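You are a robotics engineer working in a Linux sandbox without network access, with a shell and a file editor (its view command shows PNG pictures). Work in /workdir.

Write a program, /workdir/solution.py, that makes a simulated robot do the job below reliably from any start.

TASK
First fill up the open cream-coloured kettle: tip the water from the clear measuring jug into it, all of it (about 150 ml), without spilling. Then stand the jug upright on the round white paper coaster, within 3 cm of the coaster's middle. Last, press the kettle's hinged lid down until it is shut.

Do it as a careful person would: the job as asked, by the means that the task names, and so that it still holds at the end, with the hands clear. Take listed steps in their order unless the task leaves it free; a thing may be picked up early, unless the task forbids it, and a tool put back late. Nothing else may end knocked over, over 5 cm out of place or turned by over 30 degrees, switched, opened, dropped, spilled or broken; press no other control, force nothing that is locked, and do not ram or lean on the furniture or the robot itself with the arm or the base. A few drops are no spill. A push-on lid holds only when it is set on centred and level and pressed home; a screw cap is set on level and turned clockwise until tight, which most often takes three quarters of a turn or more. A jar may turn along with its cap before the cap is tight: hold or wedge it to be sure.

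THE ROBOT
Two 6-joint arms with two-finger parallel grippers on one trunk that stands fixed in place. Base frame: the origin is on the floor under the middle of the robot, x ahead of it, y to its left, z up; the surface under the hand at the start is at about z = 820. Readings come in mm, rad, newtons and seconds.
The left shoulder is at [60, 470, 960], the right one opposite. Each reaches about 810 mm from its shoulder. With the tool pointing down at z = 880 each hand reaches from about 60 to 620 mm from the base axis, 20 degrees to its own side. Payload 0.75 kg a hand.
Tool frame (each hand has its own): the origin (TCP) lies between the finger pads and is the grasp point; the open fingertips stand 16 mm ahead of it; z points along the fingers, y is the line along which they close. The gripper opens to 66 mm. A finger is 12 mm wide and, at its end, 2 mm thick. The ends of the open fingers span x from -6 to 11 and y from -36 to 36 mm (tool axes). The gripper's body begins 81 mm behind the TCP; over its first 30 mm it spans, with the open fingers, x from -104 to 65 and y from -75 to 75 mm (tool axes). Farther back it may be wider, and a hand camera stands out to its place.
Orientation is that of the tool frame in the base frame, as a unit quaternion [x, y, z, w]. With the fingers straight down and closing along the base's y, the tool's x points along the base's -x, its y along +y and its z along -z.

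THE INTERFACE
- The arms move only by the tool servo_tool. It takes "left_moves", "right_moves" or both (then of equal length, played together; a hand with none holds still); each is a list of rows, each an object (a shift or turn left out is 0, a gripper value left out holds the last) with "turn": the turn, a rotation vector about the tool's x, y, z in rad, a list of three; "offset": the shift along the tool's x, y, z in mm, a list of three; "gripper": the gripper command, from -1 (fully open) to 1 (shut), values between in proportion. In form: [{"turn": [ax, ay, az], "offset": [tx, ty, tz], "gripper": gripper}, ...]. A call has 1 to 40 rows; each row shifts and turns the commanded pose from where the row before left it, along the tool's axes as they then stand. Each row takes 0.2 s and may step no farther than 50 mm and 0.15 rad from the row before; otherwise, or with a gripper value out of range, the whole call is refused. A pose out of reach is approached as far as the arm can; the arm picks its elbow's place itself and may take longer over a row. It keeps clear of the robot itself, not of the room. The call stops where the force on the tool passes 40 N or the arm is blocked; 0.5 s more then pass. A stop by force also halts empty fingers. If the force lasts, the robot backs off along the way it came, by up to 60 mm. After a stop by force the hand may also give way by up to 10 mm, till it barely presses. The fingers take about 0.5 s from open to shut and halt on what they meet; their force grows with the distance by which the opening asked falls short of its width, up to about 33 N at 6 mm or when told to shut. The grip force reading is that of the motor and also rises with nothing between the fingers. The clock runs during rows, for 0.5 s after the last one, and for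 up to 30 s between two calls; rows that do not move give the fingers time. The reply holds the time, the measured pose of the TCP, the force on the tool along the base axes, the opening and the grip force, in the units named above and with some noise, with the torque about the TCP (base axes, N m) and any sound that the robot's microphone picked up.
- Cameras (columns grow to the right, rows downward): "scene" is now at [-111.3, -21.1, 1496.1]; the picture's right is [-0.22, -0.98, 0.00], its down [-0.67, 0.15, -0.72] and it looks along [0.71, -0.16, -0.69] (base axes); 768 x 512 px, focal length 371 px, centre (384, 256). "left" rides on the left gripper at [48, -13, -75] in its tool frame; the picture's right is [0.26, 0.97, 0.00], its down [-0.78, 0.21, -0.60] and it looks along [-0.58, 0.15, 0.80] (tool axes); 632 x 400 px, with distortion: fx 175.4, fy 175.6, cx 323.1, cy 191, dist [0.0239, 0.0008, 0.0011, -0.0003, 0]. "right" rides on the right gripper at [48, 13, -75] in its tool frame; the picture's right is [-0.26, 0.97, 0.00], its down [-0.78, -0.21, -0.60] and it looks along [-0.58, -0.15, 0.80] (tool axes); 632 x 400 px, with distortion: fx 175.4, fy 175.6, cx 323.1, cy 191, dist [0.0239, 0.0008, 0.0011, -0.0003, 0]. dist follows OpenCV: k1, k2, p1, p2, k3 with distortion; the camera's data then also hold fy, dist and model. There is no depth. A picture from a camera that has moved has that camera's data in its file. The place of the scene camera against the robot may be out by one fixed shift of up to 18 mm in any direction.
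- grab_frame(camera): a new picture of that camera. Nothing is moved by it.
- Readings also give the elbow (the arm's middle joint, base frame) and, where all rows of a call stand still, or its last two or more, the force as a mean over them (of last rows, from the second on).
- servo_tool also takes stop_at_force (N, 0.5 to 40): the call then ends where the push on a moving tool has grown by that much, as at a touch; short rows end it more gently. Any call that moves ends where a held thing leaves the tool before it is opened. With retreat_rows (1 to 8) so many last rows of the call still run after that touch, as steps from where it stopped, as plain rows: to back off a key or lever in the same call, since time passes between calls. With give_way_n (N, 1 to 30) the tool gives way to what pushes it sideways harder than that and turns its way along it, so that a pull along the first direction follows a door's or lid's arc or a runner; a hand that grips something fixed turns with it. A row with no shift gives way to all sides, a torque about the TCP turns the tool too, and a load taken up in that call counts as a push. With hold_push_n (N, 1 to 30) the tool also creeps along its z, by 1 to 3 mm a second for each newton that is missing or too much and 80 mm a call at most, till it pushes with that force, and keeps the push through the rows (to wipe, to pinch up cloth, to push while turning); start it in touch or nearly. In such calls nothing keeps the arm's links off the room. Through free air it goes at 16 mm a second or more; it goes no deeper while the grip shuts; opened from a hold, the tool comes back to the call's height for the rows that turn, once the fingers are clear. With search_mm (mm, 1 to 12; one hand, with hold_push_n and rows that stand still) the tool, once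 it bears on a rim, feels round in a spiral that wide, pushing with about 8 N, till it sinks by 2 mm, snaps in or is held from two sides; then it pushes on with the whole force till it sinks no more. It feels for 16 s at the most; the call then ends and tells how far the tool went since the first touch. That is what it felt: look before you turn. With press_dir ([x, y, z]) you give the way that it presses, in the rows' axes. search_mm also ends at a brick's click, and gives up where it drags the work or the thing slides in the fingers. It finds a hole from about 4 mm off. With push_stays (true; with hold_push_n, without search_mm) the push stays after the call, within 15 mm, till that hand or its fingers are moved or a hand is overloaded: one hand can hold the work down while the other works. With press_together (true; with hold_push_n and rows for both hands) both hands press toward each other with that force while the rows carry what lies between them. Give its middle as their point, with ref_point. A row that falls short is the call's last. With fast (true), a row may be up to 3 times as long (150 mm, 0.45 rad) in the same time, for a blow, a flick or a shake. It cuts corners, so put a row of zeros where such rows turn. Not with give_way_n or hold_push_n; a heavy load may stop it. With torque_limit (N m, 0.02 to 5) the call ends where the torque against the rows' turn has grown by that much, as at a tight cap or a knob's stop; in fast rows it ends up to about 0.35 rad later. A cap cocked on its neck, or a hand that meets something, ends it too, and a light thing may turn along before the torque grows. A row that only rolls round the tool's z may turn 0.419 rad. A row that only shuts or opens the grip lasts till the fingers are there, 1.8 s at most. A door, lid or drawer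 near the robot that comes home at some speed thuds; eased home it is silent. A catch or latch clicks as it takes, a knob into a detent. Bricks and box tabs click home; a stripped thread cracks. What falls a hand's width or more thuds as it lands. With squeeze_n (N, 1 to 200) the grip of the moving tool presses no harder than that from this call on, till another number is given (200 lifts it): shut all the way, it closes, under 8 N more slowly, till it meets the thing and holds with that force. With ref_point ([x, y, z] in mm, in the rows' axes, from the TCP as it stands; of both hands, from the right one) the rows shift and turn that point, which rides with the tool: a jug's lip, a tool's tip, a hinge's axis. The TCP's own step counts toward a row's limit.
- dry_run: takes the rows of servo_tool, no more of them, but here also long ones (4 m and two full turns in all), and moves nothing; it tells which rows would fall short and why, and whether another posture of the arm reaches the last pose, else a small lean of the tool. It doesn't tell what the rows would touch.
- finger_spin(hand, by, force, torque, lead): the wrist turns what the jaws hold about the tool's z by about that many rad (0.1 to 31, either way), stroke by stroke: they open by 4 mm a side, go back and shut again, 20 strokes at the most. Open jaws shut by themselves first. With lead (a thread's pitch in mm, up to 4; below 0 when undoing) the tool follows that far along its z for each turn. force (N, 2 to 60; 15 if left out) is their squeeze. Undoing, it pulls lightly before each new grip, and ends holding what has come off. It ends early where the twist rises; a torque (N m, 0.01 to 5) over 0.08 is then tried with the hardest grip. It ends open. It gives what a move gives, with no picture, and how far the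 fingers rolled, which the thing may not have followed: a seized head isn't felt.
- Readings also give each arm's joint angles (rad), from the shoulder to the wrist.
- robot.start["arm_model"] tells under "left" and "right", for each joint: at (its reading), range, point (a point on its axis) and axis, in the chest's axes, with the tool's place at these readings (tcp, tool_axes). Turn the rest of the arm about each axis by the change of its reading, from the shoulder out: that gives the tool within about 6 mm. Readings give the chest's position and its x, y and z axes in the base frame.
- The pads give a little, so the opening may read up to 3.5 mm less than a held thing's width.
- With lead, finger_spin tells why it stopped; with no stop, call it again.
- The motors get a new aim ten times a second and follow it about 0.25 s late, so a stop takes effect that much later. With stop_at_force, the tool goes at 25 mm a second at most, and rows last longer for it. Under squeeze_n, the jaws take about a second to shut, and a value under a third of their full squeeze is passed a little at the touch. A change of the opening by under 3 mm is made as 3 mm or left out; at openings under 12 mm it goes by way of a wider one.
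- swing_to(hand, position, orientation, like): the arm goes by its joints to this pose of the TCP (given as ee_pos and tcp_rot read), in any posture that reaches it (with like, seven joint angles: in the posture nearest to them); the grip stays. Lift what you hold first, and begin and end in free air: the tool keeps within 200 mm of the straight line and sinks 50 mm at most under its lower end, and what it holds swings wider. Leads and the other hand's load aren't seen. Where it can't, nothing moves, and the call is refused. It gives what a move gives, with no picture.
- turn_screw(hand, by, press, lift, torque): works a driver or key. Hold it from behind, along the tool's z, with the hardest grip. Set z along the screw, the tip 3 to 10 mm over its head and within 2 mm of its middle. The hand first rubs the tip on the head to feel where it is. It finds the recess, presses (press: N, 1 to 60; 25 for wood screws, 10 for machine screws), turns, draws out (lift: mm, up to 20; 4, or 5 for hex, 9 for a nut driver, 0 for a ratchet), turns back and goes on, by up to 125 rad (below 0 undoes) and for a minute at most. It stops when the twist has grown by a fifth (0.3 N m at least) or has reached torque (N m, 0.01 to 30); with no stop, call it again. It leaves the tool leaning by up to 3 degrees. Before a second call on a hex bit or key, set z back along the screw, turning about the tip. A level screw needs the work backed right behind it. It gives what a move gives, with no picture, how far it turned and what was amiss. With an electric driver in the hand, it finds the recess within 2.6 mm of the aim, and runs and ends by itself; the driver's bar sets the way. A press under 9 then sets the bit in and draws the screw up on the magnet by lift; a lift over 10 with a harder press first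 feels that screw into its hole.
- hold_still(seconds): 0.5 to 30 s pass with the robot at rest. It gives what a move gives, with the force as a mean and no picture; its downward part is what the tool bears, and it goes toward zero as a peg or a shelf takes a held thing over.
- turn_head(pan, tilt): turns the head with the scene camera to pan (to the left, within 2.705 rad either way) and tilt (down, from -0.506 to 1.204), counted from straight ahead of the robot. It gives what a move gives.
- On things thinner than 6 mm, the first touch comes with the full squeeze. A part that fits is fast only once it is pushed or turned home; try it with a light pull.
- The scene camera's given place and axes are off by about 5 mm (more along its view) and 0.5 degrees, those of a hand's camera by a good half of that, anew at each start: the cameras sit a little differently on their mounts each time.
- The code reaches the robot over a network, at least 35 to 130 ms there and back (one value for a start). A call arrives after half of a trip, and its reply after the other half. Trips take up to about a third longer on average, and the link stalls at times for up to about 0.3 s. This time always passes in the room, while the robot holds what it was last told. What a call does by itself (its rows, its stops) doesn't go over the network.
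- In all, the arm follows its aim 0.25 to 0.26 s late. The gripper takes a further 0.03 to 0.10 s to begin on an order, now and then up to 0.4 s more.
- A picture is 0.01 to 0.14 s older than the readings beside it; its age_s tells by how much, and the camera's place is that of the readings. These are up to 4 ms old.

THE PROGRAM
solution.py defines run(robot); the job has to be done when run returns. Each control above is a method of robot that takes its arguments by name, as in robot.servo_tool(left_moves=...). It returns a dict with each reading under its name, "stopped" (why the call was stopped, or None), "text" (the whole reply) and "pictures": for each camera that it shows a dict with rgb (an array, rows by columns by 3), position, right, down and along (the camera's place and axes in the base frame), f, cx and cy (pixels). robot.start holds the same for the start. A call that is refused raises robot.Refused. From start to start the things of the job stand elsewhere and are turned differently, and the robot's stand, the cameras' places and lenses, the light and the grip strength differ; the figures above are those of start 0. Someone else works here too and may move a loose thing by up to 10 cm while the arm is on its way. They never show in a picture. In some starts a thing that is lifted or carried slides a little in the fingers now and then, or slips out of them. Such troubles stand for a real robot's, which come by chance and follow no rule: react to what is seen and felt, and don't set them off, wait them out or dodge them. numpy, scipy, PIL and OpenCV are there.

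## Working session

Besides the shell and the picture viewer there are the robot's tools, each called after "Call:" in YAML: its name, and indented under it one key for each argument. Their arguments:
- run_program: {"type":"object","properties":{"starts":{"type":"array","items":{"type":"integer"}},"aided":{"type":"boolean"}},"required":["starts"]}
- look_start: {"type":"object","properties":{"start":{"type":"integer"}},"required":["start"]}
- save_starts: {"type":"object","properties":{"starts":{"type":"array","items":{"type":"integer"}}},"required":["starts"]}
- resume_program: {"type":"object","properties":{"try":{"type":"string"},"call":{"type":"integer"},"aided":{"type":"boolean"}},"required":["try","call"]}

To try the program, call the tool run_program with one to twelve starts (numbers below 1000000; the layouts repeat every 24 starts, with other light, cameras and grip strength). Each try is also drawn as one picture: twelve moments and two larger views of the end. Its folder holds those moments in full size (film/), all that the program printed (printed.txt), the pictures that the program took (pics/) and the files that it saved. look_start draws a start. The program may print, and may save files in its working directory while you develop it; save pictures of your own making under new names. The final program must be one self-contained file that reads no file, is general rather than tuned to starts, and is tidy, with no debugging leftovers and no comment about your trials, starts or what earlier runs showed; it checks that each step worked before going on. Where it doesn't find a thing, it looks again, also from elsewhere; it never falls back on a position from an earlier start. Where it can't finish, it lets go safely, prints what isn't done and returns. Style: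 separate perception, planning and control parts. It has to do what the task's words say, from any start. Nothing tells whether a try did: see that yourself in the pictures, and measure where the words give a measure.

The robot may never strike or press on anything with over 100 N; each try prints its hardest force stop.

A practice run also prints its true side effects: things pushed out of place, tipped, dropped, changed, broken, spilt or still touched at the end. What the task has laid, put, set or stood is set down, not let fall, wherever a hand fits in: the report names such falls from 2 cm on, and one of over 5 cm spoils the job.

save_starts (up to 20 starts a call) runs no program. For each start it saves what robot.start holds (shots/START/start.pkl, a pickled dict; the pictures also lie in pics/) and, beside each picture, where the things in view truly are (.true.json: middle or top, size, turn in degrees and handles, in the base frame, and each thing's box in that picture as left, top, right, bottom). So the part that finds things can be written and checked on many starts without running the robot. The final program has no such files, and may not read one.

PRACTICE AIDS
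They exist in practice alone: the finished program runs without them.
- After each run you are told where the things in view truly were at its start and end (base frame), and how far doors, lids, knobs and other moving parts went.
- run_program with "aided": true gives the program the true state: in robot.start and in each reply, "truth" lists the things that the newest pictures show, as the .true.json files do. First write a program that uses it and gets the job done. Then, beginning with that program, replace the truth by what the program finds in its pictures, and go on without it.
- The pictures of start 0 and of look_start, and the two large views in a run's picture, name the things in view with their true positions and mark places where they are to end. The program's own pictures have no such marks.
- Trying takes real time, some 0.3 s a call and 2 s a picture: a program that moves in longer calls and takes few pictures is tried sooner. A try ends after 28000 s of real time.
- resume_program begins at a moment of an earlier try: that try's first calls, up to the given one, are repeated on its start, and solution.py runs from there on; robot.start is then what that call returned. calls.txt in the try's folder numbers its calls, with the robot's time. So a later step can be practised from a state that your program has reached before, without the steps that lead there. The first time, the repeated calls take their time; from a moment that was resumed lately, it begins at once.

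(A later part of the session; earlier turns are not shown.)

```bash
cd /workdir && cat src/e_ctrl.py && cat dev/modes.py dev/inject.py dev/trace.py dev/aid.py
```

```text
# ======================================================================================
# Control
# ======================================================================================

# How far the shoulder hangs below its aim while it rises and while it sinks, in rad for each mm of reach.
RISING_LAG, SINKING_LAG = 7.5e-5, 1e-5
STRETCHED_RATE = 0.15       # rad a second, of shoulder and elbow
# How far the readings tend to be off: by each joint, by the like in like postures, and by the same shift in all.
JOINT_DOUBT = np.array([0.6, 0.3, 0.3, 2.0, 1.0, 3.0]) * DEG
LOCAL_DOUBT = np.repeat([5.0, 2 * DEG], 3)
COMMON_DOUBT = np.repeat([9.0, 0.0], 3)


class Trouble(Exception):
    """A step did not work."""


class Slipped(Trouble):
    """The jug has left the hand."""


def resample(hand, path, speed, spin):
    """Poses 0.2 s apart along a path, starting and ending gently.

    A stretched arm goes slowly, or the friction of its joints would read as a blow."""
    steps = untwist(inverse(path[:-1]) @ path[1:])
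    q, _, span = posture(hand, path)
    stretch = np.clip((np.maximum(span[:-1], span[1:]) - 480) / 70, 0, 1)
    seconds = np.maximum.reduce([norm(steps[:, :3]) / speed, norm(steps[:, 3:]) / spin,
                                 stretch * np.abs(np.diff(q[:, 1:3], axis=0)).max(1) / STRETCHED_RATE])
    effort = np.r_[0, np.cumsum(seconds + 1e-6)]
    count = int(np.ceil(effort[-1] / 0.2)) + 2
    pace = np.minimum(np.minimum(np.arange(1, count + 1), np.arange(count, 0, -1)), 3)
    at = np.interp(np.cumsum(pace) / pace.sum() * effort[-1], effort, np.arange(len(path)))
    index = np.minimum(at.astype(int), len(path) - 2)
    return path[index] @ twist(steps[index] * (at - index)[:, None])


def likely_error(hand, sightings, q):
    """The error of the tool's reading in the posture q, by Gaussian regression on (posture, error) pairs."""
    def effects(posture_now):
        tool = tool_pose(hand, posture_now)
        return np.transpose([gap_between(tool, bent) for bent in tool_pose(hand, posture_now + np.diag(JOINT_DOUBT))])

    def covariance(a, b):
        return effects(a) @ effects(b).T + np.diag(LOCAL_DOUBT ** 2 * np.exp(-norm(a - b) / 1.2) + COMMON_DOUBT ** 2)

    postures, errors = zip(*sightings)
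    among = np.block([[covariance(a, b) for b in postures] for a in postures])
    noise = np.diag(np.tile(0.3 * LOCAL_DOUBT, len(postures)) ** 2)
    return np.hstack([covariance(q, b) for b in postures]) @ np.linalg.solve(among + noise, np.concatenate(errors))


class Rig:
    """The robot's arms, head and cameras.

    A soft arm trails its aim (the lag), and its tool lies somewhat off its reading (the error, which pictures tell)."""

    def __init__(self, robot):
        self.robot, self.state = robot, robot.start
        self.aim = {hand: self.reading(hand) for hand in HANDS}
        self.home = dict(self.aim)
        self.error = {hand: np.zeros(6) for hand in HANDS}
        self.sightings = {hand: [] for hand in HANDS}
        self.clicks = 0

    def reading(self, hand):
        pose = shift(self.state[hand + "_ee_pos"])
        pose[:3, :3] = Rotation.from_quat(self.state[hand + "_tcp_rot"]).as_matrix()
        return pose

    def tool(self, hand):
        return nudged(self.reading(hand), self.error[hand])

    def believe(self, hand, tool):
        self.error[hand], q = gap_between(self.reading(hand), tool), posture(hand, self.reading(hand))[0]
        self.sightings[hand] = [pair for pair in self.sightings[hand] if norm(pair[0] - q) > 0.4] + [(q, self.error[hand])]

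    def lag(self, hand):
        return gap_between(self.reading(hand), self.aim[hand])

    def width(self, hand):
        return self.state[hand + "_grip_width"]

    def picture(self, camera):
        return self.robot.grab_frame(camera=camera)["pictures"][camera]

    def wait(self, seconds):
        self.state = self.robot.hold_still(seconds=seconds)

    def turn_head(self, pan, tilt):
        self.state = self.robot.turn_head(pan=pan, tilt=tilt)

    def play(self, hand, aims, opening=None, **options):
        """Send aims, one a row; raises Trouble where the arm is stopped."""
        for first in range(0, len(aims), 40):
            part = aims[first:first + 40]
            steps = untwist(inverse(np.concatenate([self.aim[hand][None], part[:-1]])) @ part)
            rows = [{"offset": step[:3].tolist(), "turn": step[3:].tolist()} for step in steps]
            if opening is not None:
                rows[0]["gripper"] = float(np.clip(1 - opening / 33, -1, 1))
            try:
                self.state = self.robot.servo_tool(**{hand + "_moves": rows}, **options)
            except self.robot.Refused as why:
                raise Trouble(f"a move of the {hand} arm was refused: {why}")
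            self.clicks += "click" in self.state["text"]
            fell_short = "out of reach" in self.state["text"]
            self.aim[hand] = self.reading(hand) if fell_short or self.state["stopped"] else part[-1]
            if self.state["stopped"]:
                raise (Slipped if "left the tool" in self.state["stopped"] else Trouble)(self.state["stopped"])
            if fell_short:
                return

    def follow(self, hand, path, speed, spin, fine=True, opening=None):
        """Lead the tool from where it is along the path.

        The aims allow for the shoulder's friction. A fine move keeps the lag and the error that the arm has now;
        on any other they fade to what is to be expected at the end."""
        path = np.concatenate([self.tool(hand)[None], np.reshape(path, (-1, 4, 4))])
        poses = np.concatenate([path[:1], resample(hand, path, speed, spin), path[-1:]])
        error = self.error[hand]
        if self.sightings[hand] and not fine:
            self.error[hand] = likely_error(hand, self.sightings[hand], posture(hand, path[-1])[0])
        poses = nudged(poses, -np.linspace(error, self.error[hand], len(poses)))
        shoulder = posture(hand, poses)[0][:, 1]
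        now = posture(hand, self.aim[hand])[0][1] - shoulder[0]
        leads = [now, now]
        for change, reach in zip(np.diff(shoulder), norm((place(poses[1:]) - SHOULDER[hand])[:, :2])):
            rising, sinking = -RISING_LAG * reach, -SINKING_LAG * reach
            if fine:
                rising, sinking = min(rising, now), max(sinking, min(now, 0.005))
            leads.append(leads[-1] if abs(change) < 3e-4 else rising if change < 0 else sinking)
        rest = gap_between(about_shoulder(hand, poses[0], now), self.aim[hand])
        share = np.linspace(1, fine, len(poses))[1:, None]
        self.play(hand, nudged(about_shoulder(hand, poses[1:], np.convolve(leads, np.ones(3) / 3, "valid")), share * rest), opening)

    def miss(self, hand, goal):
        """How far the tool is from the goal; a turn counts by what it does 100 mm away."""
        return norm(gap_between(self.tool(hand), goal) * [1, 1, 1, 100, 100, 100])

    def reach(self, hand, goal, within, tries=3):
        """Move straight to a goal near by, correcting the aim until the tool is there."""
        for _ in range(tries):
            if self.miss(hand, goal) > within:
                self.follow(hand, goal, 60, 0.3)

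    def step_down(self, hand, by):
        """Lower the aim, so that the tool sinks or presses harder. Returns how far it sank."""
        before = place(self.reading(hand))[2]
        self.play(hand, blend(self.aim[hand], shift(-by * UP) @ self.aim[hand], 2))
        return before - place(self.reading(hand))[2]

    def set_fingers(self, hand, opening):
        self.play(hand, np.array([self.aim[hand]] * 4), opening)
MODES={0:('jug',60,70,15),2:('jug',90,-20,-20),3:('kettle1',60,-70,10),4:('kettle1',-30,85,-15),7:('kettle2',-70,60,15),15:('coaster',-50,-80,0),16:('jug2',70,-50,10),23:('nocoaster',),17:('slide_full',3,1),1:('slide_empty',3,1),20:('drop',),9:('kettle0',80,40,20)}


# ---- development fault injection (not part of the final program)
_KETTLES={(475,-147):0,(489,-226):1,(377,-82):2,(377,-73):3,(407,-145):4,(390,-161):5,(373,-79):6,(516,-170):7,(447,-123):8,(342,-118):9,(493,-148):10,(306,-190):11,(543,-237):12,(473,-65):13,(355,-161):14,(374,-128):15,(416,-77):16,(394,-77):17,(358,-115):18,(456,-77):19,(386,-123):20,(419,-171):21,(403,-117):22,(390,-128):23}
def _mode():
    if 'mode' not in _S:
        c=[t for t in _S['spy'].start['truth'] if t['name']=='kettle'][0]['centre']
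        _S['mode']=MODES[min(_KETTLES.items(),key=lambda kv:np.hypot(kv[0][0]-c[0],kv[0][1]-c[1]))[1]]; print('INJECT',_S['mode'])
    return _S['mode']
def _once(*names):
    if _mode()[0] in names and not _S.get('fired'):
        _S['fired']=1; print('  injected now'); return _mode()
def _fake(P,m): return shift([m[1],m[2],0])@P@turn(2,m[3]*DEG)
def _pre(name,modes,what):
    f=globals()[name]
    def g(first,*a):
        w=_S['job'].world; m=_once(*modes)
        if m: setattr(w,what(m),_fake(getattr(w,what(m)),m)); 
        if m and isinstance(first,Space): first.kettle=w.kettle
        return f(first,*a)
    globals()[name]=g
_pre('plan_pour',('jug','kettle0'),lambda m:m[0].rstrip('0'))
_pre('choose_pour',('kettle1',),lambda m:'kettle')
_pre('plan_lid',('kettle2',),lambda m:'kettle')
_pre('plan_onto_coaster',('coaster',),lambda m:'coaster')
_pre('plan_to_coaster',('coaster2','jug2'),lambda m:m[0].rstrip('2'))
_uc=World.update_coaster
def _uc2(self,view,jug):
    if _mode()[0]=='nocoaster' and view.dist is None and self.coaster is None: return
    _uc(self,view,jug)
World.update_coaster=_uc2
def _loosen(job,width,rows):
    h=job.holder; g=lambda w:{'gripper':float(np.clip(1-w/33,-1,1))}
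    job.rig.state=job.rig.robot.servo_tool(**{h+'_moves':[g(width)]*rows+[g(0)]*4})
def _bc(self,path):
    full=not _S.get('poured')
    m=_once('slide_full' if full else 'slide_empty')
    if m: _loosen(self,self.rig.width(self.holder)+m[1],m[2])
_wrap(Job,'carry',_bc)
_wrap(Job,'pour',None,lambda *a:_S.update(poured=1))
def _at(self,r,hand,grip):
    if _once('drop'):
        rig=self.rig; rig.set_fingers(hand,30); rig.follow(hand,rig.tool(hand)@shift([0,0,-45]),60,0.3); rig.set_fingers(hand,0)
        raise Trouble('stopped: something')
_wrap(Job,'take',None,_at)


# ---- development tracing (not part of the final program)
_run=run; _S={}
import builtins
def print(*a):
    if 'out' not in _S: _S['out']=open('trace.txt','w')
    builtins.print(*a,file=_S['out'],flush=True)
    if not str(a[0]).startswith((' ','[')): builtins.print(*a)
_vi=View.__init__
def _vinit(self,picture):
    _vi(self,picture)
    self.src=next(((i,c) for i in range(len(_S['spy'].log)-1,-1,-1) for c,p in (_S['spy'].log[i][3].get('pictures') or {}).items() if p is picture),None)
View.__init__=_vinit
def _pv(v): return (v.src,v.pose.copy(),np.packbits(v.clear))
def _d6(v): return rr(np.asarray(v)*[1,1,1,57.3,57.3,57.3],1)
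def _wrap(cls,name,before=None,after=None):
    f=getattr(cls,name)
    def g(self,*a,**k):
        if before: before(self,*a,**k)
        r=f(self,*a,**k)
        if after: after(self,r,*a,**k)
        return r
    setattr(cls,name,g)
def _n(): return len(_S['spy'].log)-1
def _pose(P): return None if P is None else rr(np.r_[place(P)[:2],heading(P)/DEG])
for _m in ('fetch_jug','fill_kettle','stand_jug_on_coaster','shut_lid','reach_for_jug','take','put','touch_down','steer_in','post_observer','press_lid','clear_hands','give_up','look_for_coaster','pour','put_aside','carry','travel','withdraw'):
    def _b(self,*a,_m=_m,**k):
        ex=''
        if _m!='travel': _S['spy'].tag=_m
        if _m=='take': ex=a[0]+' g%s'%[i for i,g in enumerate(HANDLE_GRIPS+RIM_GRIPS) if g is a[1]]
        if _m=='put': ex=_pose(a[0])
        if _m=='pour': ex=(rr(wrap(a[0].azimuth-heading(self.world.kettle))/DEG),rr(a[0].lip),rr(a[0].margin))
        if _m=='travel':
            if self.rig.miss(a[0],a[1])<25: return
            ex=(a[0],rr(place(a[1])),rr(a[1][:3,2],2))
        print(f'[{_n()} t{self.rig.state["clock"]}] {_m}',ex)
    if hasattr(Job,_m): _wrap(Job,_m,_b)
def _af(self,r,hand,path,*a,**k):
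    goal=np.reshape(path,(-1,4,4))[-1]
    print(f'      {_n()} follow {hand} err',_d6(gap_between(goal,self.tool(hand))),'lag',rr(self.lag(hand)[:3]),'F',rr(self.state[hand+'_contact_force']),'w',self.width(hand))
_wrap(Rig,'follow',None,_af)
def _ap(self,r,hand,aims,*a,**k):
    if len(aims)<=4 and _S['spy'].tag in('touch_down','press_lid','withdraw','steer_in','take'): print(f'      {_n()} play {hand} z {place(self.tool(hand))[2]:.1f} lag',rr(self.lag(hand)[:3]),'F',rr(self.state[hand+'_contact_force']),'w',self.width(hand))
_wrap(Rig,'play',None,_ap)
_locate=locate
def locate(views,looks,pose,pivot,doubt,solids=(),landmarks=()):
    _S['depth']=_S.get('depth',0)+1; f=_locate(views,looks,pose,pivot,doubt,solids,landmarks); _S['depth']-=1
    if _S['depth']: return f
    p=inverse(pose)@shift(pivot)
    w=_S['job'].world
    _S.setdefault('fits',[]).append(dict(n=_n(),tag=_S['spy'].tag,views=[_pv(v) for v in views],what='jug' if looks is JUG_LOOKS else 'kettle',pose=pose,pivot=pivot,doubt=doubt,solids=len(solids),kettle=w.kettle,opening=w.opening,found=f.pose,q=f.quality))
    print(f'      {_n()} locate {"jug" if looks is JUG_LOOKS else "kettle"} x{len(views)} q{f.quality:.2f}',_d6(gap_between(pose@p,f.pose@p)))
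    return f
_lr=lid_raised
def lid_raised(v,k):
    q=_lr(v,k); print('      lid_raised %.2f'%q); return q
def _truth(self,*a,**k):
    spy=_S['spy']; j=spy.truth('measuring jug')
    if j is None or self.holder is None: return
    Jb=self.held_jug(); Jt=true_jug(j,Jb); Kt=true_kettle(spy.truth('kettle')); K=self.world.kettle
    if spy.tag in('pour','carry','travel') and lean(Jb)>0.5:
        lb,lt=(apply(inverse(k)@J,JUG_LIP[None])[0] for k,J in((K,Jb),(Kt,Jt)))
        print('        TRUE lip',rr(lt),'believed',rr(lb),'tip',rr(lean(Jt)/DEG),rr(lean(Jb)/DEG))
    else: print('        TRUE jug-belief',_d6(gap_between(Jb,Jt)),'z',rr(place(Jt)[2]-820,1),'tilt',rr(lean(Jt)/DEG))
_wrap(Job,'watch_held_jug',None,_truth)
def _cg(self,r):
    print('        grip',_d6(untwist(self.grip.pose)*[1,1,1,0,0,0])[:3],'w',self.rig.width(self.holder)); _truth(self)
_wrap(Job,'check_grip',None,_cg)
def _up(self,r,*a,**k):
    spy=_S['spy']; out=''
    if spy.truth('kettle'):
        c=spy.truth('right coaster'); out=('TRUE',_pose(true_kettle(spy.truth('kettle'))),_pose(true_jug(spy.truth('measuring jug'))),c and rr(c['top'][:2]))
    print(f'    {_n()} world K',_pose(self.kettle),'J',_pose(self.jug),'C',_pose(self.coaster),'CHANGED' if r else '',*out)
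def _bu(self,view,held_jug=None,*a,**k):
    _S.setdefault('fits',[]).append(dict(n=_n(),tag=_S['spy'].tag,what='world',views=[_pv(view)],held=held_jug,state=dict(self.__dict__)))
_wrap(World,'update',_bu,_up)
_wrap(Job,'__init__',lambda self,*a:_S.update(job=self))
def run(robot):
    _S['spy']=spy=Spy(robot)
    try: _run(spy)
    finally:
        spy.save(); pickle.dump(_S.get('fits'),open('fits.pkl','wb'))
import pickle
class Spy:
    """Records every call, for offline work."""
    def __init__(s,robot):
        s.r=robot; s.start=robot.start; s.Refused=robot.Refused; s.log=[('start','',{},robot.start)]; s.tag=''
    def __getattr__(s,n):
        def f(**k):
            d=getattr(s.r,n)(**k); s.log.append((n,s.tag,k,d))
            if 'clock' in d:
                extra=[l for l in d['text'].split('\n') if not l.startswith(('left_','right_','chest','head','clock','left joints','right joints'))]
                if extra or d['stopped']: print('     NOTE',len(s.log)-1,d['stopped'],extra)
            return d
        return f
    def truth(s,name,fresh=False):
        for n,t,k,d in s.log[::-1]:
            for x in (d.get('truth') or []):
                if x['name']==name: return x
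            if fresh and d.get('truth'): return None
    def save(s): pickle.dump(s.log,open('log.pkl','wb'))
def true_kettle(k): return standing(*k['centre'][:2],k['yaw']*DEG+np.pi,820)@shift([31.5,0,0])
def true_jug(j,guess=None):
    c,h=np.array(j['centre']),np.array(j['handles'][0])
    if guess is None: return standing(c[0],c[1],j['yaw']*DEG+np.pi,c[2]-72.5)@shift([11.5,0,0])
    from scipy.optimize import least_squares
    def P(v): return nudged(guess,np.r_[0,0,0,v])
    def f(v):
        R=P(v)[:3,:3]
        yaw=np.arctan2(-R[1,0],-R[0,0])
        return np.r_[R@[-80,0,7.5]-(h-c),(np.arccos(R[2,2])/DEG-j['tilt'])*1.5,wrap(yaw-j['yaw']*DEG)/DEG*np.hypot(R[0,0],R[1,0])*1.5,v*3]
    J=P(least_squares(f,np.zeros(3)).x); J[:3,3]=c-J[:3,:3]@[-11.5,0,72.5]; return J
def rr(v,n=0): return np.round(np.asarray(v,float),n).tolist()
```

```bash
cd /workdir && ls dev runs | head -150 && cat src/a_geom.py src/b_shapes.py
```

```text
dev:
aid.py
b1.py
b2.py
bench.py
c1.py
c2.py
crop.py
e1.py
e2.py
e3.py
e4.py
e5.py
e6.py
e7.py
feas.py
fitv.py
geo.py
handfits.pkl
inject.py
j1.pkl
j1.py
j2.py
j3.py
j4.py
jug.png
jug.txt
jug2.png
k1.py
k10.py
k11.py
k12.py
k2.py
k3.py
k4.py
k5.py
k5_0.txt
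k5_1.txt
k6.py
k7.py
k8.py
k9.py
kettle.png
kettle.txt
kettle14.png
kettle17.png
kettle2.png
kin.py
l1.py
l2.py
lagj.py
ld.py
m1.png
m1.py
m2.png
m2.py
m3.png
m4.png
modes.py
mont.py
o0.txt
o1.txt
o2.txt
p1.py
p2.py
p3.py
p4.py
p5.py
p6.py
p7.py
q1.py
q2.py
q3.py
q4.py
q5.py
refs0.pkl
refs1.pkl
replay.py
s1.py
s2.pkl
s2.py
s3.py
s4.py
s5.py
s6.py
s7.py
s8.py
s9.py
show.py
summ.py
t1.py
t2.py
t3.py
t4.py
trace.py
v1.py
vis.py
xlib.py

runs:
003_start0
004_start2
005_start2
006_start2
007_start0
007_start12
007_start14
007_start4
008_start4
009_start2
010_start2
010_start4
011_start0
011_start1
011_start12
011_start14
011_start3
011_start5
011_start8
011_start9
012_start10
012_start11
012_start13
012_start2
012_start3
012_start4
012_start6
012_start7
013_start15
013_start16
013_start17
013_start18
013_start19
013_start20
013_start21
013_start22
013_start23
013_start6
014_start22
015_start101
015_start102
015_start103
015_start104
015_start105
015_start106
015_start12
015_start14
015_start18
015_start19
015_start21
"""Fill the kettle from the measuring jug, stand the jug on the coaster, shut the kettle's lid.

Lengths are in mm and angles in rad; poses are 4 x 4 matrices in the base frame.
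The parts are: shapes of the things, perception, planning, control, and the job itself.
"""
import itertools
from collections import namedtuple
from functools import partial

import cv2
import numpy as np
from scipy.spatial.transform import Rotation

# ======================================================================================
# Poses
# ======================================================================================

DEG = np.pi / 180
UP = np.array([0.0, 0.0, 1.0])


def shift(v):
    """Pose(s) that shift by v."""
    v = np.asarray(v, float)
    pose = np.tile(np.eye(4), v.shape[:-1] + (1, 1))
    pose[..., :3, 3] = v
    return pose


def turn(axis, angle):
    """Pose(s) that turn about the axis 0, 1 or 2."""
    angle = np.asarray(angle, float)
    pose = np.tile(np.eye(4), angle.shape + (1, 1))
    i, j = (axis + 1) % 3, (axis + 2) % 3
    pose[..., i, i] = pose[..., j, j] = np.cos(angle)
    pose[..., j, i] = np.sin(angle)
    pose[..., i, j] = -np.sin(angle)
    return pose


def twist(v):
    """Pose(s) from a shift and a rotation vector, six numbers each."""
    v = np.asarray(v, float)
    pose = shift(v[..., :3])
    pose[..., :3, :3] = Rotation.from_rotvec(v[..., 3:].reshape(-1, 3)).as_matrix().reshape(v.shape[:-1] + (3, 3))
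    return pose


def untwist(pose):
    rotvec = Rotation.from_matrix(pose[..., :3, :3].reshape(-1, 3, 3)).as_rotvec()
    return np.concatenate([place(pose), rotvec.reshape(pose.shape[:-2] + (3,))], -1)


def place(pose):
    return pose[..., :3, 3]


def heading(pose):
    return np.arctan2(pose[..., 1, 0], pose[..., 0, 0])


def lean(pose):
    return np.arccos(np.clip(pose[..., 2, 2], -1, 1))


def inverse(pose):
    return np.linalg.inv(pose)


def apply(pose, points):
    """Points (n x 3) under pose(s)."""
    return points @ np.swapaxes(pose[..., :3, :3], -1, -2) + pose[..., None, :3, 3]


def vec(x, y, z):
    return np.stack(np.broadcast_arrays(x, y, z), -1).astype(float)


def toward(azimuth):
    return vec(np.cos(azimuth), np.sin(azimuth), 0)


def norm(v):
    return np.sqrt((v * v).sum(-1))


def unit(v):
    return v / (norm(v)[..., None] + 1e-9)


def wrap(angle):
    return (angle + np.pi) % (2 * np.pi) - np.pi


def standing(x, y, yaw, z):
    return shift(vec(x, y, z)) @ turn(2, yaw)


def pointing(azimuth, dip, roll=0.0):
    """Tool turned to point along an azimuth, dipped below the level, its camera underneath at roll 0."""
    return turn(2, azimuth) @ turn(1, np.pi / 2 + dip) @ turn(2, roll)


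def gap_between(pose, goal):
    """Shift and turn, in the base axes, that take a pose to the goal."""
    return np.r_[place(goal) - place(pose), Rotation.from_matrix(goal[:3, :3] @ pose[:3, :3].T).as_rotvec()]


def nudged(poses, by):
    """Poses shifted and turned about their own origins, in the base axes."""
    change = twist(by)
    result = np.array(np.broadcast_arrays(poses, change)[0])
    result[..., :3, :3] = change[..., :3, :3] @ poses[..., :3, :3]
    result[..., :3, 3] += place(change)
    return result


def blend(a, b, count):
    """Poses on the straight way from a (left out) to b; a and b may be stacks of poses."""
    share = np.arange(1, count + 1)[:, None] / count
    spin = untwist(inverse(a) @ b)[..., None, :] * share * [0, 0, 0, 1, 1, 1]
    poses = a[..., None, :, :] @ twist(spin)
    poses[..., :3, 3] = place(a)[..., None, :] + share * (place(b) - place(a))[..., None, :]
    return poses


# ======================================================================================
# Shapes of the things
# ======================================================================================

COUNTER = 820.0

# A tapered wall, drawn out to a spout that points along x; spout_width is an angle.
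Wall = namedtuple("Wall", "foot top height spout spout_width spout_start")
# A bar bent through corners (x, z); its section is an ellipse with these half axes.
Bar = namedtuple("Bar", "corners bend thick wide")

# Jug: origin in the middle of its foot, x toward the spout.
JUG = Wall(49.0, 59.5, 145.0, 14.5, 0.35, 99.0)
JUG_HANDLE = Bar(((-58.0, 132.5), (-93.0, 129.0), (-93.0, 26.0)), 16.0, 5.2, 9.0)
JUG_LIP = np.array([JUG.top + JUG.spout, 0.0, JUG.height])
JUG_MIDDLE = shift([-5.0, 0.0, 0.0])       # with its handle
HANDLE_X = JUG_HANDLE.corners[1][0]

# Kettle: origin in the middle of its foot, x toward the spout.
KETTLE = Wall(80.5, 59.5, 197.0, 19.5, 0.27, 140.0)
KETTLE_HANDLE = Bar(((-60.0, 182.5), (-122.0, 182.5), (-130.0, 51.0), (-68.0, 36.0)), 28.0, 10.6, 10.8)
KETTLE_MOUTH, BAND_HEIGHT, BAND_RADIUS = 56.0, 16.5, 76.0
HINGE = np.array([-61.5, 0.0, 199.0])
LID_OPEN, LID_LENGTH, LID_RADIUS, LID_THICK, KNOB = 82 * DEG, 101.0, 56.5, 5.0, 74.0

COASTER_RADIUS = 48.0
MUG = Wall(38.0, 39.0, 95.0, 0.0, 1.0, 0.0)

# Cuts through a finger: the tool's z, and the spans in x and outward from its gripping face.
FINGER_SECTIONS = ((17, (-6, 8), (0, 2)), (-35, (-22, 20), (2, 22)), (-52, (-28, 27), (3, 25)), (-70, (-20, 18), (4, 26)))


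def wall_points(wall, angle, z):
    rise = np.clip((z - wall.spout_start) / (wall.height - wall.spout_start), 0, 1)
    radius = (wall.foot + (wall.top - wall.foot) * z / wall.height
              + wall.spout * rise ** 2 * np.exp(-(wrap(angle) / wall.spout_width) ** 2))
    return vec(radius * np.cos(angle), radius * np.sin(angle), z)


def bar_points(bar):
    """Rings of points round a bar, whose far end is rounded."""
    corners = np.insert(np.array(bar.corners), 1, 0, axis=1)
    t = np.linspace(0, 1, 7)[:, None]
    line = [corners[:1]]
    for before, corner, after in zip(corners, corners[1:], corners[2:]):
        line.append(corner + bar.bend * ((1 - t) ** 2 * unit(before - corner) + t ** 2 * unit(after - corner)))
    line = np.concatenate(line + [corners[-1:]])
    length = np.r_[0, np.cumsum(norm(np.diff(line, axis=0)))]
    to_end = np.r_[np.linspace(length[-1], 8, int(length[-1] / 4.5)), 4, 1.5, 0.2]
    line = np.stack([np.interp(length[-1] - to_end, length, c) for c in line.T], -1)
    across = np.cross(unit(np.gradient(line, axis=0)), [0, 1, 0])[:, None]
    angle = np.arange(20)[:, None] * np.pi / 10
    section = bar.thick * np.cos(angle) * across + bar.wide * np.sin(angle) * np.array([0, 1, 0])
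    return line[:, None] + np.sqrt(1 - np.maximum(1 - to_end / 8, 0) ** 2)[:, None, None] * section


def lid_frame(opening):
    """The lid in the kettle's frame: origin on the hinge, x toward its free edge, z out of its top."""
    return shift(HINGE) @ turn(1, -opening)


def from_segment(points, a, b):
    a, b = np.asarray(a, float), np.asarray(b, float)
    along = np.clip((points - a) @ (b - a) / ((b - a) @ (b - a)), 0, 1)
    return norm(points - a - along[..., None] * (b - a))


def from_prism(across, along):
    """Distance from a solid, given the signed distances from its side and from its ends."""
    return np.hypot(np.maximum(across, 0), np.maximum(along, 0)) + np.minimum(np.maximum(across, along), 0)


def from_wall(points, wall):
    z = points[..., 2]
    radius = wall.foot + (wall.top - wall.foot) * np.clip(z / wall.height, 0, 1)
    return from_prism(np.hypot(points[..., 0], points[..., 1]) - radius, z - wall.height)


def from_bar(points, bar):
    corners = np.insert(np.array(bar.corners), 1, 0, axis=1)
    return np.minimum.reduce([from_segment(points, a, b) for a, b in zip(corners, corners[1:])]) - bar.wide


def from_lid(points, opening=LID_OPEN):
    p = apply(inverse(lid_frame(opening)), points)
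    outline = np.maximum(np.hypot(p[..., 0] + HINGE[0], p[..., 1]) - LID_RADIUS, p[..., 0] - LID_LENGTH)
    return np.minimum(from_prism(outline, np.abs(p[..., 2] - 2) - LID_THICK), norm(p - [KNOB, 0, 18]) - 13)


def from_kettle_body(points):
    spout = from_segment(points, (52, 0, 184), (70, 0, 187)) - 9
    switch = from_segment(points, (-40, 68, 22), (-60, 104, 22)) - 16
    return np.minimum.reduce([from_wall(points, KETTLE), from_bar(points, KETTLE_HANDLE), spout, switch])


def from_jug(points):
    spout = from_segment(points, (50, 0, 120), (66, 0, 138)) - 10
    return np.minimum.reduce([from_wall(points, JUG), from_bar(points, JUG_HANDLE), spout])
```

```bash
cd /workdir && cat src/c_see.py
```

```text
# ======================================================================================
# Perception: pictures, and outlines matched to their edges
# ======================================================================================

class View:
    """A picture with its camera, and maps of its edges."""

    def __init__(self, picture):
        self.pose = np.eye(4)
        self.pose[:3] = np.transpose([picture[key] for key in ("right", "down", "along", "position")])
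        self.focal = picture["f"], picture.get("fy", picture["f"])
        self.centre = picture["cx"] - 0.5, picture["cy"] - 0.5
        self.dist = picture.get("dist")
        red, green, blue = np.moveaxis(cv2.GaussianBlur(picture["rgb"].astype(np.float32), (0, 0), 0.7), -1, 0)
        level = (red + green + blue) / 3 + 20
        self.tones = {"dark": -np.log(level),
                      "cool": cv2.GaussianBlur((2 * blue - red - green) / level, (0, 0), 0.7),
                      "green": cv2.GaussianBlur((green - red) / level, (0, 0), 0.7)}
        self.clear = np.ones(level.shape, np.uint8)
        self.maps = {}

    def pixels(self, points, pose=np.eye(4)):
        """Columns and rows at which the points of a thing at this pose, or at these poses, show."""
        relative = (inverse(self.pose) @ pose).astype(np.float32)
        x, y, z = np.moveaxis(relative[..., :3, :3] @ points.T.astype(np.float32) + relative[..., :3, 3:], -2, 0)
        z = np.maximum(z, 0.3 * np.maximum(np.abs(x), np.abs(y)) + 1e-3)
        x, y = x / z, y / z
        if self.dist is not None:
            k1, k2, p1, p2, k3 = map(float, self.dist)
            r = np.minimum(x * x + y * y, 6)
            grow = 1 + r * (k1 + r * (k2 + r * k3)) + 2 * (p1 * y + p2 * x)
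            x, y = x * grow + p2 * r, y * grow + p1 * r
        return self.focal[0] * x + self.centre[0], self.focal[1] * y + self.centre[1]

    def sample(self, image, points, pose=np.eye(4)):
        return read(image, *self.pixels(points, pose))

    def hide(self, corners):
        """Mark the part of the picture that a convex body with these corners covers."""
        hull = cv2.convexHull(np.transpose(self.pixels(corners)).astype(np.int32))
        cv2.fillConvexPoly(self.clear, hull, 0)
        cv2.polylines(self.clear, [hull], True, 0, 9)

    def hide_balls(self, middles, radii):
        depths = apply(inverse(self.pose), middles)[:, 2]
        for column, row, depth, radius in zip(*self.pixels(middles), depths, radii):
            if depth > radius:
                cv2.circle(self.clear, (int(column), int(row)), int(self.focal[0] * radius / depth), 0, -1)

    def edges(self, tone, blur):
        """Four channels: the doubled direction of any edge, and the direction in which the tone grows."""
        if (tone, blur) not in self.maps:
            self.maps[tone, blur] = (cv2.GaussianBlur(self.edges(tone, 0), (0, 0), blur) * (1 + blur * blur) ** 0.5
                                     if blur else self.sharp_edges(tone))
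        return self.maps[tone, blur]

    def sharp_edges(self, tone):
        slopes = {name: (cv2.Scharr(image, -1, 1, 0) + 1j * cv2.Scharr(image, -1, 0, 1)) / (32 * FAINT_EDGE[name])
                  for name, image in self.tones.items()}

        def strength_nearby(energy):
            return 1 + (energy + cv2.dilate(energy, np.ones((3, 3)))) / 2

        any_edge = sum(s * s for s in slopes.values()) / strength_nearby(sum(np.abs(s) ** 2 for s in slopes.values()))
        growth = slopes[tone] * np.abs(slopes[tone]) / strength_nearby(np.abs(slopes[tone]) ** 2)
        maps = np.stack([any_edge.real, any_edge.imag, growth.real, growth.imag], -1)
        return (maps * self.clear[..., None]).astype(np.float32)


FAINT_EDGE = {"dark": 0.02, "cool": 0.02, "green": 0.02}       # change of a tone per pixel


def hand_view(picture, tool, opening):
    """The view of a hand's camera, without what its own fingers cover."""
    view = View(picture)
    for side in (-1, 1):
        corners = [(x, side * (opening / 2 + y), z) for z, xs, ys in FINGER_SECTIONS for x in xs for y in ys]
        view.hide(apply(tool, np.array(corners, float)))
    return view


def field_of(view, tool):
    """For a hand's view at this tool pose: a function that tells which points would show from other tool poses."""
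    return lambda tools, points: view.sample(view.clear, points, tool @ inverse(tools)) > 0


def read(image, columns, rows):
    """An image's values between its pixels; 0 outside."""
    flat = [np.asarray(a, np.float32).reshape(-1, a.shape[-1]) for a in (columns, rows)]
    return cv2.remap(image, *flat, cv2.INTER_LINEAR).reshape(columns.shape + image.shape[2:])


# Short strokes of an outline: their ends, a point on their inner side, and how much each counts
# as an edge of any kind and as one toward whose inner side the thing's tone grows.
Strokes = namedtuple("Strokes", "start end inner weights")


def strokes(line, inner, plain, toned, keep=True):
    count = len(line) - 1
    weights = np.stack([np.broadcast_to(w, count) for w in (plain, toned)], -1)
    keep = np.broadcast_to(keep, count)
    return Strokes(line[:-1][keep], line[1:][keep], np.broadcast_to(inner, line.shape)[1:][keep], weights[keep])


def gather(parts):
    return Strokes(*(np.concatenate(field) for field in zip(*parts)))


def silhouette(rings, eye, plain, toned):
    """Strokes where the lines of sight graze a surface that is given as rings of points."""
    normals = np.cross(np.roll(rings, -1, 1) - np.roll(rings, 1, 1), np.gradient(rings, axis=0))
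    facing = (unit(normals) * (eye - rings)).sum(-1)
    following = np.roll(facing, -1, 1)
    index, parts = np.arange(len(rings)), []
    for sign in (1, -1):
        crossing = (sign * facing > 0) & (sign * following <= 0)
        at = crossing.argmax(1)
        share = (facing / (facing - following + 1e-9))[index, at, None]
        line = (1 - share) * rings[index, at] + share * np.roll(rings, -1, 1)[index, at]
        found = crossing.any(1)
        keep = found[1:] & found[:-1] & (norm(np.diff(line, axis=0)) < 25)
        parts.append(strokes(line, rings.mean(1), plain, toned, keep))
    return gather(parts)


ROUND = np.linspace(-np.pi, np.pi, 61)


def wall_rings(wall, low):
    return wall_points(wall, ROUND[None, :-1], np.linspace(low, wall.height, 22)[:, None])


def faces_eye(wall, z, eye):
    """For each stroke round a wall at this height, whether the wall's outside faces the eye."""
    angle = ROUND[1:] - np.pi / 60
    normals = toward(angle) - (wall.top - wall.foot) / wall.height * UP
    return (normals * (eye - wall_points(wall, angle, z))).sum(-1) > 0


def jug_body_outline(eye):
    parts = [silhouette(wall_rings(JUG, 5), eye, 0.5, 0.5)]
    for z, end_faces_eye, weight_within in ((1.0, eye[2] < 0, 0.1), (JUG.height, eye[2] > JUG.height, 0.5)):
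        outermost = faces_eye(JUG, z, eye) != end_faces_eye
        parts.append(strokes(wall_points(JUG, ROUND, z), z * UP, np.where(outermost, 0.5, weight_within), 0.5 * outermost))
    return gather(parts)


def jug_outline(eye):
    return gather([jug_body_outline(eye), silhouette(bar_points(JUG_HANDLE), eye, 0.5, 0.5)])


def kettle_body_outline(eye):
    near, mouth_shows = faces_eye(KETTLE, 0, eye), eye[2] > KETTLE.height + 10
    return gather([silhouette(wall_rings(KETTLE, BAND_HEIGHT), eye, 0.5, 0),
                   strokes(BAND_RADIUS * toward(ROUND), 30 * UP, 0.1, 0.9, near),
                   strokes(wall_points(KETTLE, ROUND, BAND_HEIGHT), wall_points(KETTLE, ROUND, -20), 0.1, 0.9, near),
                   strokes(wall_points(KETTLE, ROUND, KETTLE.height), KETTLE.height * UP, 0.3, 0.7 * mouth_shows)])


def lid_outline(eye, opening):
    x, y = np.minimum(LID_RADIUS * np.cos(ROUND) - HINGE[0], LID_LENGTH), LID_RADIUS * np.sin(ROUND)
    top, underside = (apply(lid_frame(opening), vec(x, y, z)) for z in (LID_THICK, -2))
    middle, normal = top.mean(0), lid_frame(opening)[:3, 2]
    top_outermost = (((top[1:] - middle) * (eye - top[1:])).sum(-1) > 0) != (normal @ (eye - middle) > 0)
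    return gather([strokes(top, middle - 4 * normal, 0.2, 0.6, top_outermost),
                   strokes(underside, middle - 4 * normal, 0.2, 0.6, ~top_outermost)])


def kettle_outline(eye, opening):
    return gather([kettle_body_outline(eye), silhouette(bar_points(KETTLE_HANDLE), eye, 0.2, 0.8), lid_outline(eye, opening)])


def coaster_outline(eye):
    return strokes(COASTER_RADIUS * toward(ROUND), np.zeros(3), 0.4, 0.6)


def mug_outline(eye):
    return gather([silhouette(wall_rings(MUG, 2), eye, 1, 0), strokes(wall_points(MUG, ROUND, MUG.height), MUG.height * UP, 1, 0),
                   strokes(wall_points(MUG, ROUND, 0), np.zeros(3), 1, 0, faces_eye(MUG, 0, eye))])


def from_opaque_kettle(points, opening):
    return np.minimum.reduce([from_wall(points, KETTLE), from_bar(points, KETTLE_HANDLE) + 5, from_lid(points, opening)])


# How a thing looks: its outline from an eye, the nearly round part of that, the tone that is stronger within it,
# and the distance from its own opaque parts. The milky jug and the white coaster look cooler than the warm room.
Looks = namedtuple("Looks", "outline body tone opaque")
JUG_LOOKS = Looks(jug_outline, jug_body_outline, "cool", None)
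COASTER_LOOKS = Looks(coaster_outline, coaster_outline, "cool", None)
MUG_LOOKS = Looks(mug_outline, mug_outline, "dark", None)


def kettle_looks(opening):
    return Looks(partial(kettle_outline, opening=opening), kettle_body_outline, "dark",
                 partial(from_opaque_kettle, opening=opening))


def solid(distance, pose):
    """The distance from a thing at this pose, for points in the base frame."""
    return lambda points: distance(apply(inverse(pose), points))


def in_sight(view, points, solids):
    """Which points show in the picture; solids are functions that give the distance from opaque things."""
    shown = view.sample(view.clear, points) > 0
    to_eye = place(view.pose) - points
    steps = np.minimum(np.cumsum(np.linspace(5, 20, 36)), norm(to_eye)[:, None])
    rays = points[:, None] + steps[..., None] * unit(to_eye)[:, None]
    for distance in solids:
        shown &= distance(rays).min(-1) > -2
    return shown


class Match:
    """Tells how well the outline of a thing near a given pose lies on the edges of a picture."""

    def __init__(self, view, looks, pose, solids=()):
        every = looks.outline(place(inverse(pose) @ view.pose))
        solids = list(solids) + ([solid(looks.opaque, pose)] if looks.opaque else [])
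        shown = in_sight(view, apply(pose, (every.start + every.end) / 2), solids)
        start, end, inner = (np.dot([1, 1j], view.pixels(p, pose)) for p in every[:3])
        length = np.abs(end - start)
        inward = 1j * (end - start) / (length + 1e-6)
        inward *= np.sign(((inner - start) / inward).real)
        plain, toned = every.weights.T * length
        shown[0] |= not shown.any()
        self.view, self.tone, self.points = view, looks.tone, ((every.start + every.end) / 2)[shown]
        self.pattern = np.stack([plain * (inward ** 2).real, plain * (inward ** 2).imag,
                                 toned * inward.real, toned * inward.imag], -1)[shown].astype(np.float32)
        self.length = (plain + toned)[shown].sum() + 1e-6
        self.share = self.length / (plain + toned).sum()

    def pixels(self, poses, blur=0):
        """The length of outline that lies on edges, for each pose."""
        values = self.view.sample(self.view.edges(self.tone, blur), self.points, poses)
        return values.reshape(values.shape[:-2] + (-1,)) @ self.pattern.ravel()

    def quality(self, poses, blur=0):
        return self.pixels(poses, blur) / self.length


def best_change(worth, spread, blurs, stiffness, size, near=None):
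    """Differential evolution, from blurred to sharp edges, for the change that has most worth(changes, blur).

    A change as large as spread has to gain stiffness pixels of matched outline."""
    rng = np.random.default_rng(0)
    spread = np.asarray(spread, float)
    crowd = rng.normal(size=(12 * size, len(spread))) * rng.uniform(0.3, 1.3, (12 * size, 1))
    crowd[0] = 0
    if near is not None:
        crowd = near / spread + 0.4 * crowd

    def value(changes, blur):
        return worth(changes * spread, blur) - stiffness * (changes ** 2).sum(1)

    for blur in blurs:
        values = value(crowd, blur)
        best = np.argsort(-values)[:size]
        crowd, values = crowd[best], values[best]
        for _ in range(3 * len(spread)):
            leaders = crowd[np.argsort(-values)[rng.integers(size // 4, size=size)]]
            one, another = crowd[rng.integers(size, size=(2, size))]
            trial = (crowd + rng.uniform(0, 0.8, (size, 1)) * (leaders - crowd) + rng.uniform(0.2, 0.8, (size, 1)) * (one - another)
                     + 0.01 * blur * rng.normal(size=crowd.shape))
            tried = value(trial, blur)
            better = tried > values
            crowd[better], values[better] = trial[better], tried[better]
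    return crowd[values.argmax()] * spread


# ======================================================================================
# Perception: finding the things
# ======================================================================================

Found = namedtuple("Found", "pose quality")
WORKPLACE = ((180, 860), (-520, 560))
SURE, LIKELY = 0.35, 0.24           # qualities of a match
# Doubts about a pose, in mm and rad: of the empty hand after a long and a short move, and so of the held jug.
FAR_DOUBT, NEAR_DOUBT = (22.0, 0.09), (4.0, 0.02)
CARRIED_DOUBT, NUDGED_DOUBT = (12.0, 0.075), (6.0, 0.03)


def square(half, step):
    offsets = np.arange(-half, half + 1, step)
    return vec(offsets[:, None], offsets[None, :], 0).reshape(-1, 3)


def likely_places(view, looks, area, count):
    """Places on the counter where the round part of the thing matches best."""
    body = Looks(looks.body, None, looks.tone, None)
    places, worth = [], []
    for x, y in itertools.product(*(np.arange(low + 70, high + 70, 147) for low, high in area)):
        pose = standing(x, y, 0, COUNTER)
        match = Match(view, body, pose)
        places.append(place(pose) + square(70, 7))
        worth.append(match.quality(shift(places[-1]), 1.5) * match.share)
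    places, worth = np.concatenate(places), np.concatenate(worth)
    for _ in range(count):
        best = places[worth.argmax()]
        worth[norm(places - best) < 40] = -1
        yield best


def stood(view, looks, pose, solids, spread=(6, 6, 0, 0.1)):
    """The best match near this pose of a thing that stands upright."""
    def moved(changes):
        return shift(changes[..., :3]) @ pose @ turn(2, changes[..., 3])

    match = Match(view, looks, pose, solids)
    best = moved(best_change(lambda changes, blur: match.pixels(moved(changes), blur), spread, (1.5, 0.7), 2.0, 50))
    match = Match(view, looks, best, solids)
    return Found(best, match.quality(best, 0.7) * min(1, match.share / 0.6))


def search(view, looks, solids, area):
    """The best match anywhere in the area, in any heading, of a thing that stands upright on the counter."""
    found = []
    for spot in likely_places(view, looks, area, 4):
        tried = []
        for yaw in np.arange(24) * 15 * DEG:
            pose = shift(spot) @ turn(2, yaw)
            match = Match(view, looks, pose, solids)
            poses = shift(square(12, 4)) @ pose
            quality = match.quality(poses, 1.5) * min(1, match.share / 0.6)
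            tried.append(Found(poses[quality.argmax()], quality.max()))
        found += sorted(tried, key=lambda f: -f.quality)[:2]
    found = [stood(view, looks, f.pose, solids) for f in sorted(found, key=lambda f: -f.quality)[:4]]
    return max(found, key=lambda f: f.quality)


def bare_counter(view, near):
    """A mask of the pixels that have the colour which the counter has round this place."""
    around = vec(near[0] + 60, near[1], COUNTER) + square(220, 10)
    around = around[in_sight(view, around, ())]
    mask = view.clear > 0
    for tone, limit in (("cool", 0.09), ("green", 0.045), ("dark", 0.55)):
        mask &= np.abs(view.tones[tone] - np.median(view.sample(view.tones[tone], around))) < limit
    return mask.astype(np.uint8)


def is_white_disc(view, bare, pose, solids):
    """Whether a good part of a coaster at this pose shows, lighter and cooler than the bare counter round it."""
    disc = square(42, 6)
    inside, around = (apply(pose, points) for points in (disc[norm(disc) < 42], 62 * toward(ROUND)))
    inside_shows, around_shows = in_sight(view, inside, solids), in_sight(view, around, solids)
    if min(inside_shows.mean(), around_shows.mean()) < 0.3 or view.sample(bare, around[around_shows]).mean() < 0.7:
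        return False
    dark, cool = (view.sample(view.tones[tone], inside[inside_shows])
                  - np.median(view.sample(view.tones[tone], around[around_shows])) for tone in ("dark", "cool"))
    return np.percentile(dark, 30) < -0.05 and np.percentile(dark, 85) < 0.25 and 0.05 < np.median(cool) < 0.25


def search_coaster(view, bare, solids, area):
    found = [stood(view, COASTER_LOOKS, shift(spot), solids, (5, 5, 0, 0))
             for spot in likely_places(view, COASTER_LOOKS, area, 12)]
    white = [f for f in found if is_white_disc(view, bare, f.pose, solids)]
    return max(white + [Found(None, 0.0)], key=lambda f: f.quality)


def locate(views, looks, pose, pivot, doubt, solids=(), landmarks=()):
    """The best match in all six freedoms near this pose; doubt is a shift and a turn about the pivot.

    Landmarks (looks and pose) that stand fixed beside the thing are matched along with it at first."""
    spread = np.repeat(doubt, 3)
    things = [(looks, pose, solids)] + [(*landmark, ()) for landmark in landmarks]

    def motion(changes):
        return shift(pivot) @ twist(changes) @ shift(-pivot)

    def improved(change, blurs):
        so_far = np.eye(4) if change is None else motion(change)
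        matches = [(Match(view, kind, so_far @ at, hidden_by), at) for view in views for kind, at, hidden_by in things]
        length = sum(match.length for match, _ in matches)
        stiffness = 3 + length / (150 if landmarks else 100)

        def on_edges(changes, blur):
            motions = motion(changes)
            return sum(match.pixels(motions @ at, blur) for match, at in matches)

        change = best_change(on_edges, spread, blurs, stiffness, 120, change)
        pixels = on_edges(change, blurs[-1])
        return change, pixels / max(length, 150), pixels - LIKELY * length - stiffness * ((change / spread) ** 2).sum()

    starts = [(None, blurs) for blurs in ((6, 3, 1.5), (3.5, 2, 1), (2, 1))]
    if doubt in (FAR_DOUBT, CARRIED_DOUBT):
        starts += [(None, (10, 6, 3))] + [(way * spread * axis, (6, 3, 1.5)) for axis in np.eye(6)[:3] for way in (-1.2, 1.2)]
    change, quality, _ = max((improved(improved(*start)[0], (2, 1, 0.7)) for start in starts), key=lambda fit: fit[2])
    if landmarks:
        return locate(views, looks, motion(change) @ pose, pivot, NUDGED_DOUBT, solids)
    return Found(motion(change) @ pose, quality)


def sight_jug(view, world, pivot):
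    """The standing jug's match in a hand's first view of it, and its turn if that clearly differs from the known one."""
    def match_at(yaw):
        return locate([view], JUG_LOOKS, world.jug @ turn(2, yaw), pivot, FAR_DOUBT, world.kettle_solid(),
                      [(kettle_looks(world.opening), world.kettle)])

    seen = match_at(0)
    if seen.quality < SURE + 0.07:
        rival = max(map(match_at, (-0.75, -0.5, -0.25, 0.25, 0.5, 0.75)), key=lambda f: f.quality)
        yaw = wrap(heading(rival.pose) - heading(world.jug))
        if abs(yaw) > 0.15 and rival.quality > max(LIKELY, seen.quality) + 0.06:
            return rival, yaw
    return seen, 0.0


def around(pose):
    """The area within which someone may have moved a thing, or all of the workplace."""
    return WORKPLACE if pose is None else [(middle - 140, middle + 140) for middle in place(pose)[:2]]


def out_of_sight(view, looks, pose, solids):
    """Whether a thing may still stand at this pose, too much covered to be made out."""
    match = Match(view, looks, pose, solids)
    return match.share < 0.3 or match.quality(shift(square(4, 2)) @ pose, 0.7).max() > LIKELY


def track(view, looks, last, solids):
    """The pose of an upright thing that last stood at this one, if at any; None if it is lost."""
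    found = Found(None, 0.0) if last is None else stood(view, looks, last, solids, (6, 6, 0, 0.04))
    if found.quality < SURE + 0.07:
        rival = search(view, looks, solids, around(last))
        if last is not None:
            # Where the handle hardly shows, a wrong heading can match a little better than the right one.
            way = place(rival.pose) - place(last)
            found = max(found, stood(view, looks, shift(way) @ last, solids, (6, 6, 0, 0.04)), key=lambda f: f.quality)
        if last is None or rival.quality > found.quality + (0.2 if norm(way) < 12 else 0.04):
            found = rival
    if found.quality > SURE:
        return found.pose
    return last if last is not None and out_of_sight(view, looks, last, solids) else None


def track_coaster(view, bare, last, solids):
    found = search_coaster(view, bare, solids, around(last))
    if found.quality > SURE:
        return found.pose
    if last is not None and (out_of_sight(view, COASTER_LOOKS, last, solids) or is_white_disc(view, bare, last, solids)):
        return last
    return None


def search_mugs(view, solids):
    """The places of mugs and the like, apart from the given things."""
    spots = [spot for spot in likely_places(view, MUG_LOOKS, WORKPLACE, 8) if all(far(spot[None]) > 75 for far in solids)]
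    found = [stood(view, MUG_LOOKS, shift(spot), solids, (5, 5, 0, 0)) for spot in spots]
    return [place(f.pose) for f in found if f.quality > SURE + 0.03]


def lid_raised(view, kettle):
    """How well a raised lid matches, at whatever opening it does best."""
    matches = [Match(view, Looks(partial(lid_outline, opening=opening), None, "dark", None), kettle)
               for opening in np.linspace(30 * DEG, LID_OPEN, 11)]
    return max(match.quality(shift(square(2, 2)) @ kettle, 0.7).max() for match in matches)


def free_spots(view, bare, jug, coaster):
    """Places near the standing jug, its own first, that have bare counter all round."""
    spots = place(jug) + square(200, 40)
    spots = spots[np.argsort(norm(spots - place(jug)))]
    foot = square(72, 12)
    points = spots[:, None] + foot[norm(foot) <= 72]
    behind_jug = ~in_sight(view, points.reshape(-1, 3), [lambda p: solid(from_jug, jug)(p) - 12]).reshape(points.shape[:2])
    behind_jug &= norm(points - place(jug)) < 130
    free = (view.sample(bare, points.reshape(-1, 3)).reshape(points.shape[:2]) | behind_jug).mean(1) > 0.98
    if coaster is not None:
        free &= norm(spots - place(coaster)) > 120
    free[0] = True
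    return spots[free][:30]


def moved(before, after):
    if before is None or after is None:
        return before is not after
    return norm(place(after) - place(before)) > 12 or abs(wrap(heading(after) - heading(before))) > 0.15


class World:
    """Where the things stand, as the scene camera shows them; a pose is None while it is not known."""

    def __init__(self):
        self.kettle = self.jug = self.coaster = self.spots = None
        self.mugs, self.failed_moves = [], []
        self.opening = LID_OPEN
        self.all_in_view = False

    def kettle_solid(self):
        return [] if self.kettle is None else [solid(kettle_looks(self.opening).opaque, self.kettle)]

    def update(self, view, held_jug=None):
        """Follow the things in a view of the scene camera. Returns whether one of them has moved."""
        before = self.kettle, self.jug, self.coaster
        kettle = track(view, kettle_looks(self.opening), self.kettle, [] if held_jug is None else [solid(from_jug, held_jug)])
        if kettle is not None:
            self.kettle = kettle
        if held_jug is None:
            self.jug = track(view, JUG_LOOKS, self.jug, self.kettle_solid())
        jug = self.jug if held_jug is None else held_jug
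        self.all_in_view = kettle is not None and jug is not None
        if self.all_in_view:
            self.update_coaster(view, jug)
        return any(moved(*pair) for pair in zip(before, (self.kettle, self.jug, self.coaster)))

    def update_coaster(self, view, jug):
        bare = bare_counter(view, place(self.kettle) + [0, 120, 0])
        self.coaster = track_coaster(view, bare, self.coaster, self.kettle_solid() + [solid(from_jug, jug)])

    def chart_counter(self, view):
        """Note where the counter is free, and where mugs stand."""
        self.spots = free_spots(view, bare_counter(view, place(self.jug) - [0, 120, 0]), self.jug, self.coaster)
        seen = search_mugs(view, self.kettle_solid() + [solid(from_jug, self.jug)])
        self.mugs = seen + [mug for mug in self.mugs if all(norm(mug - other_mug) > 110 for other_mug in seen)]
```

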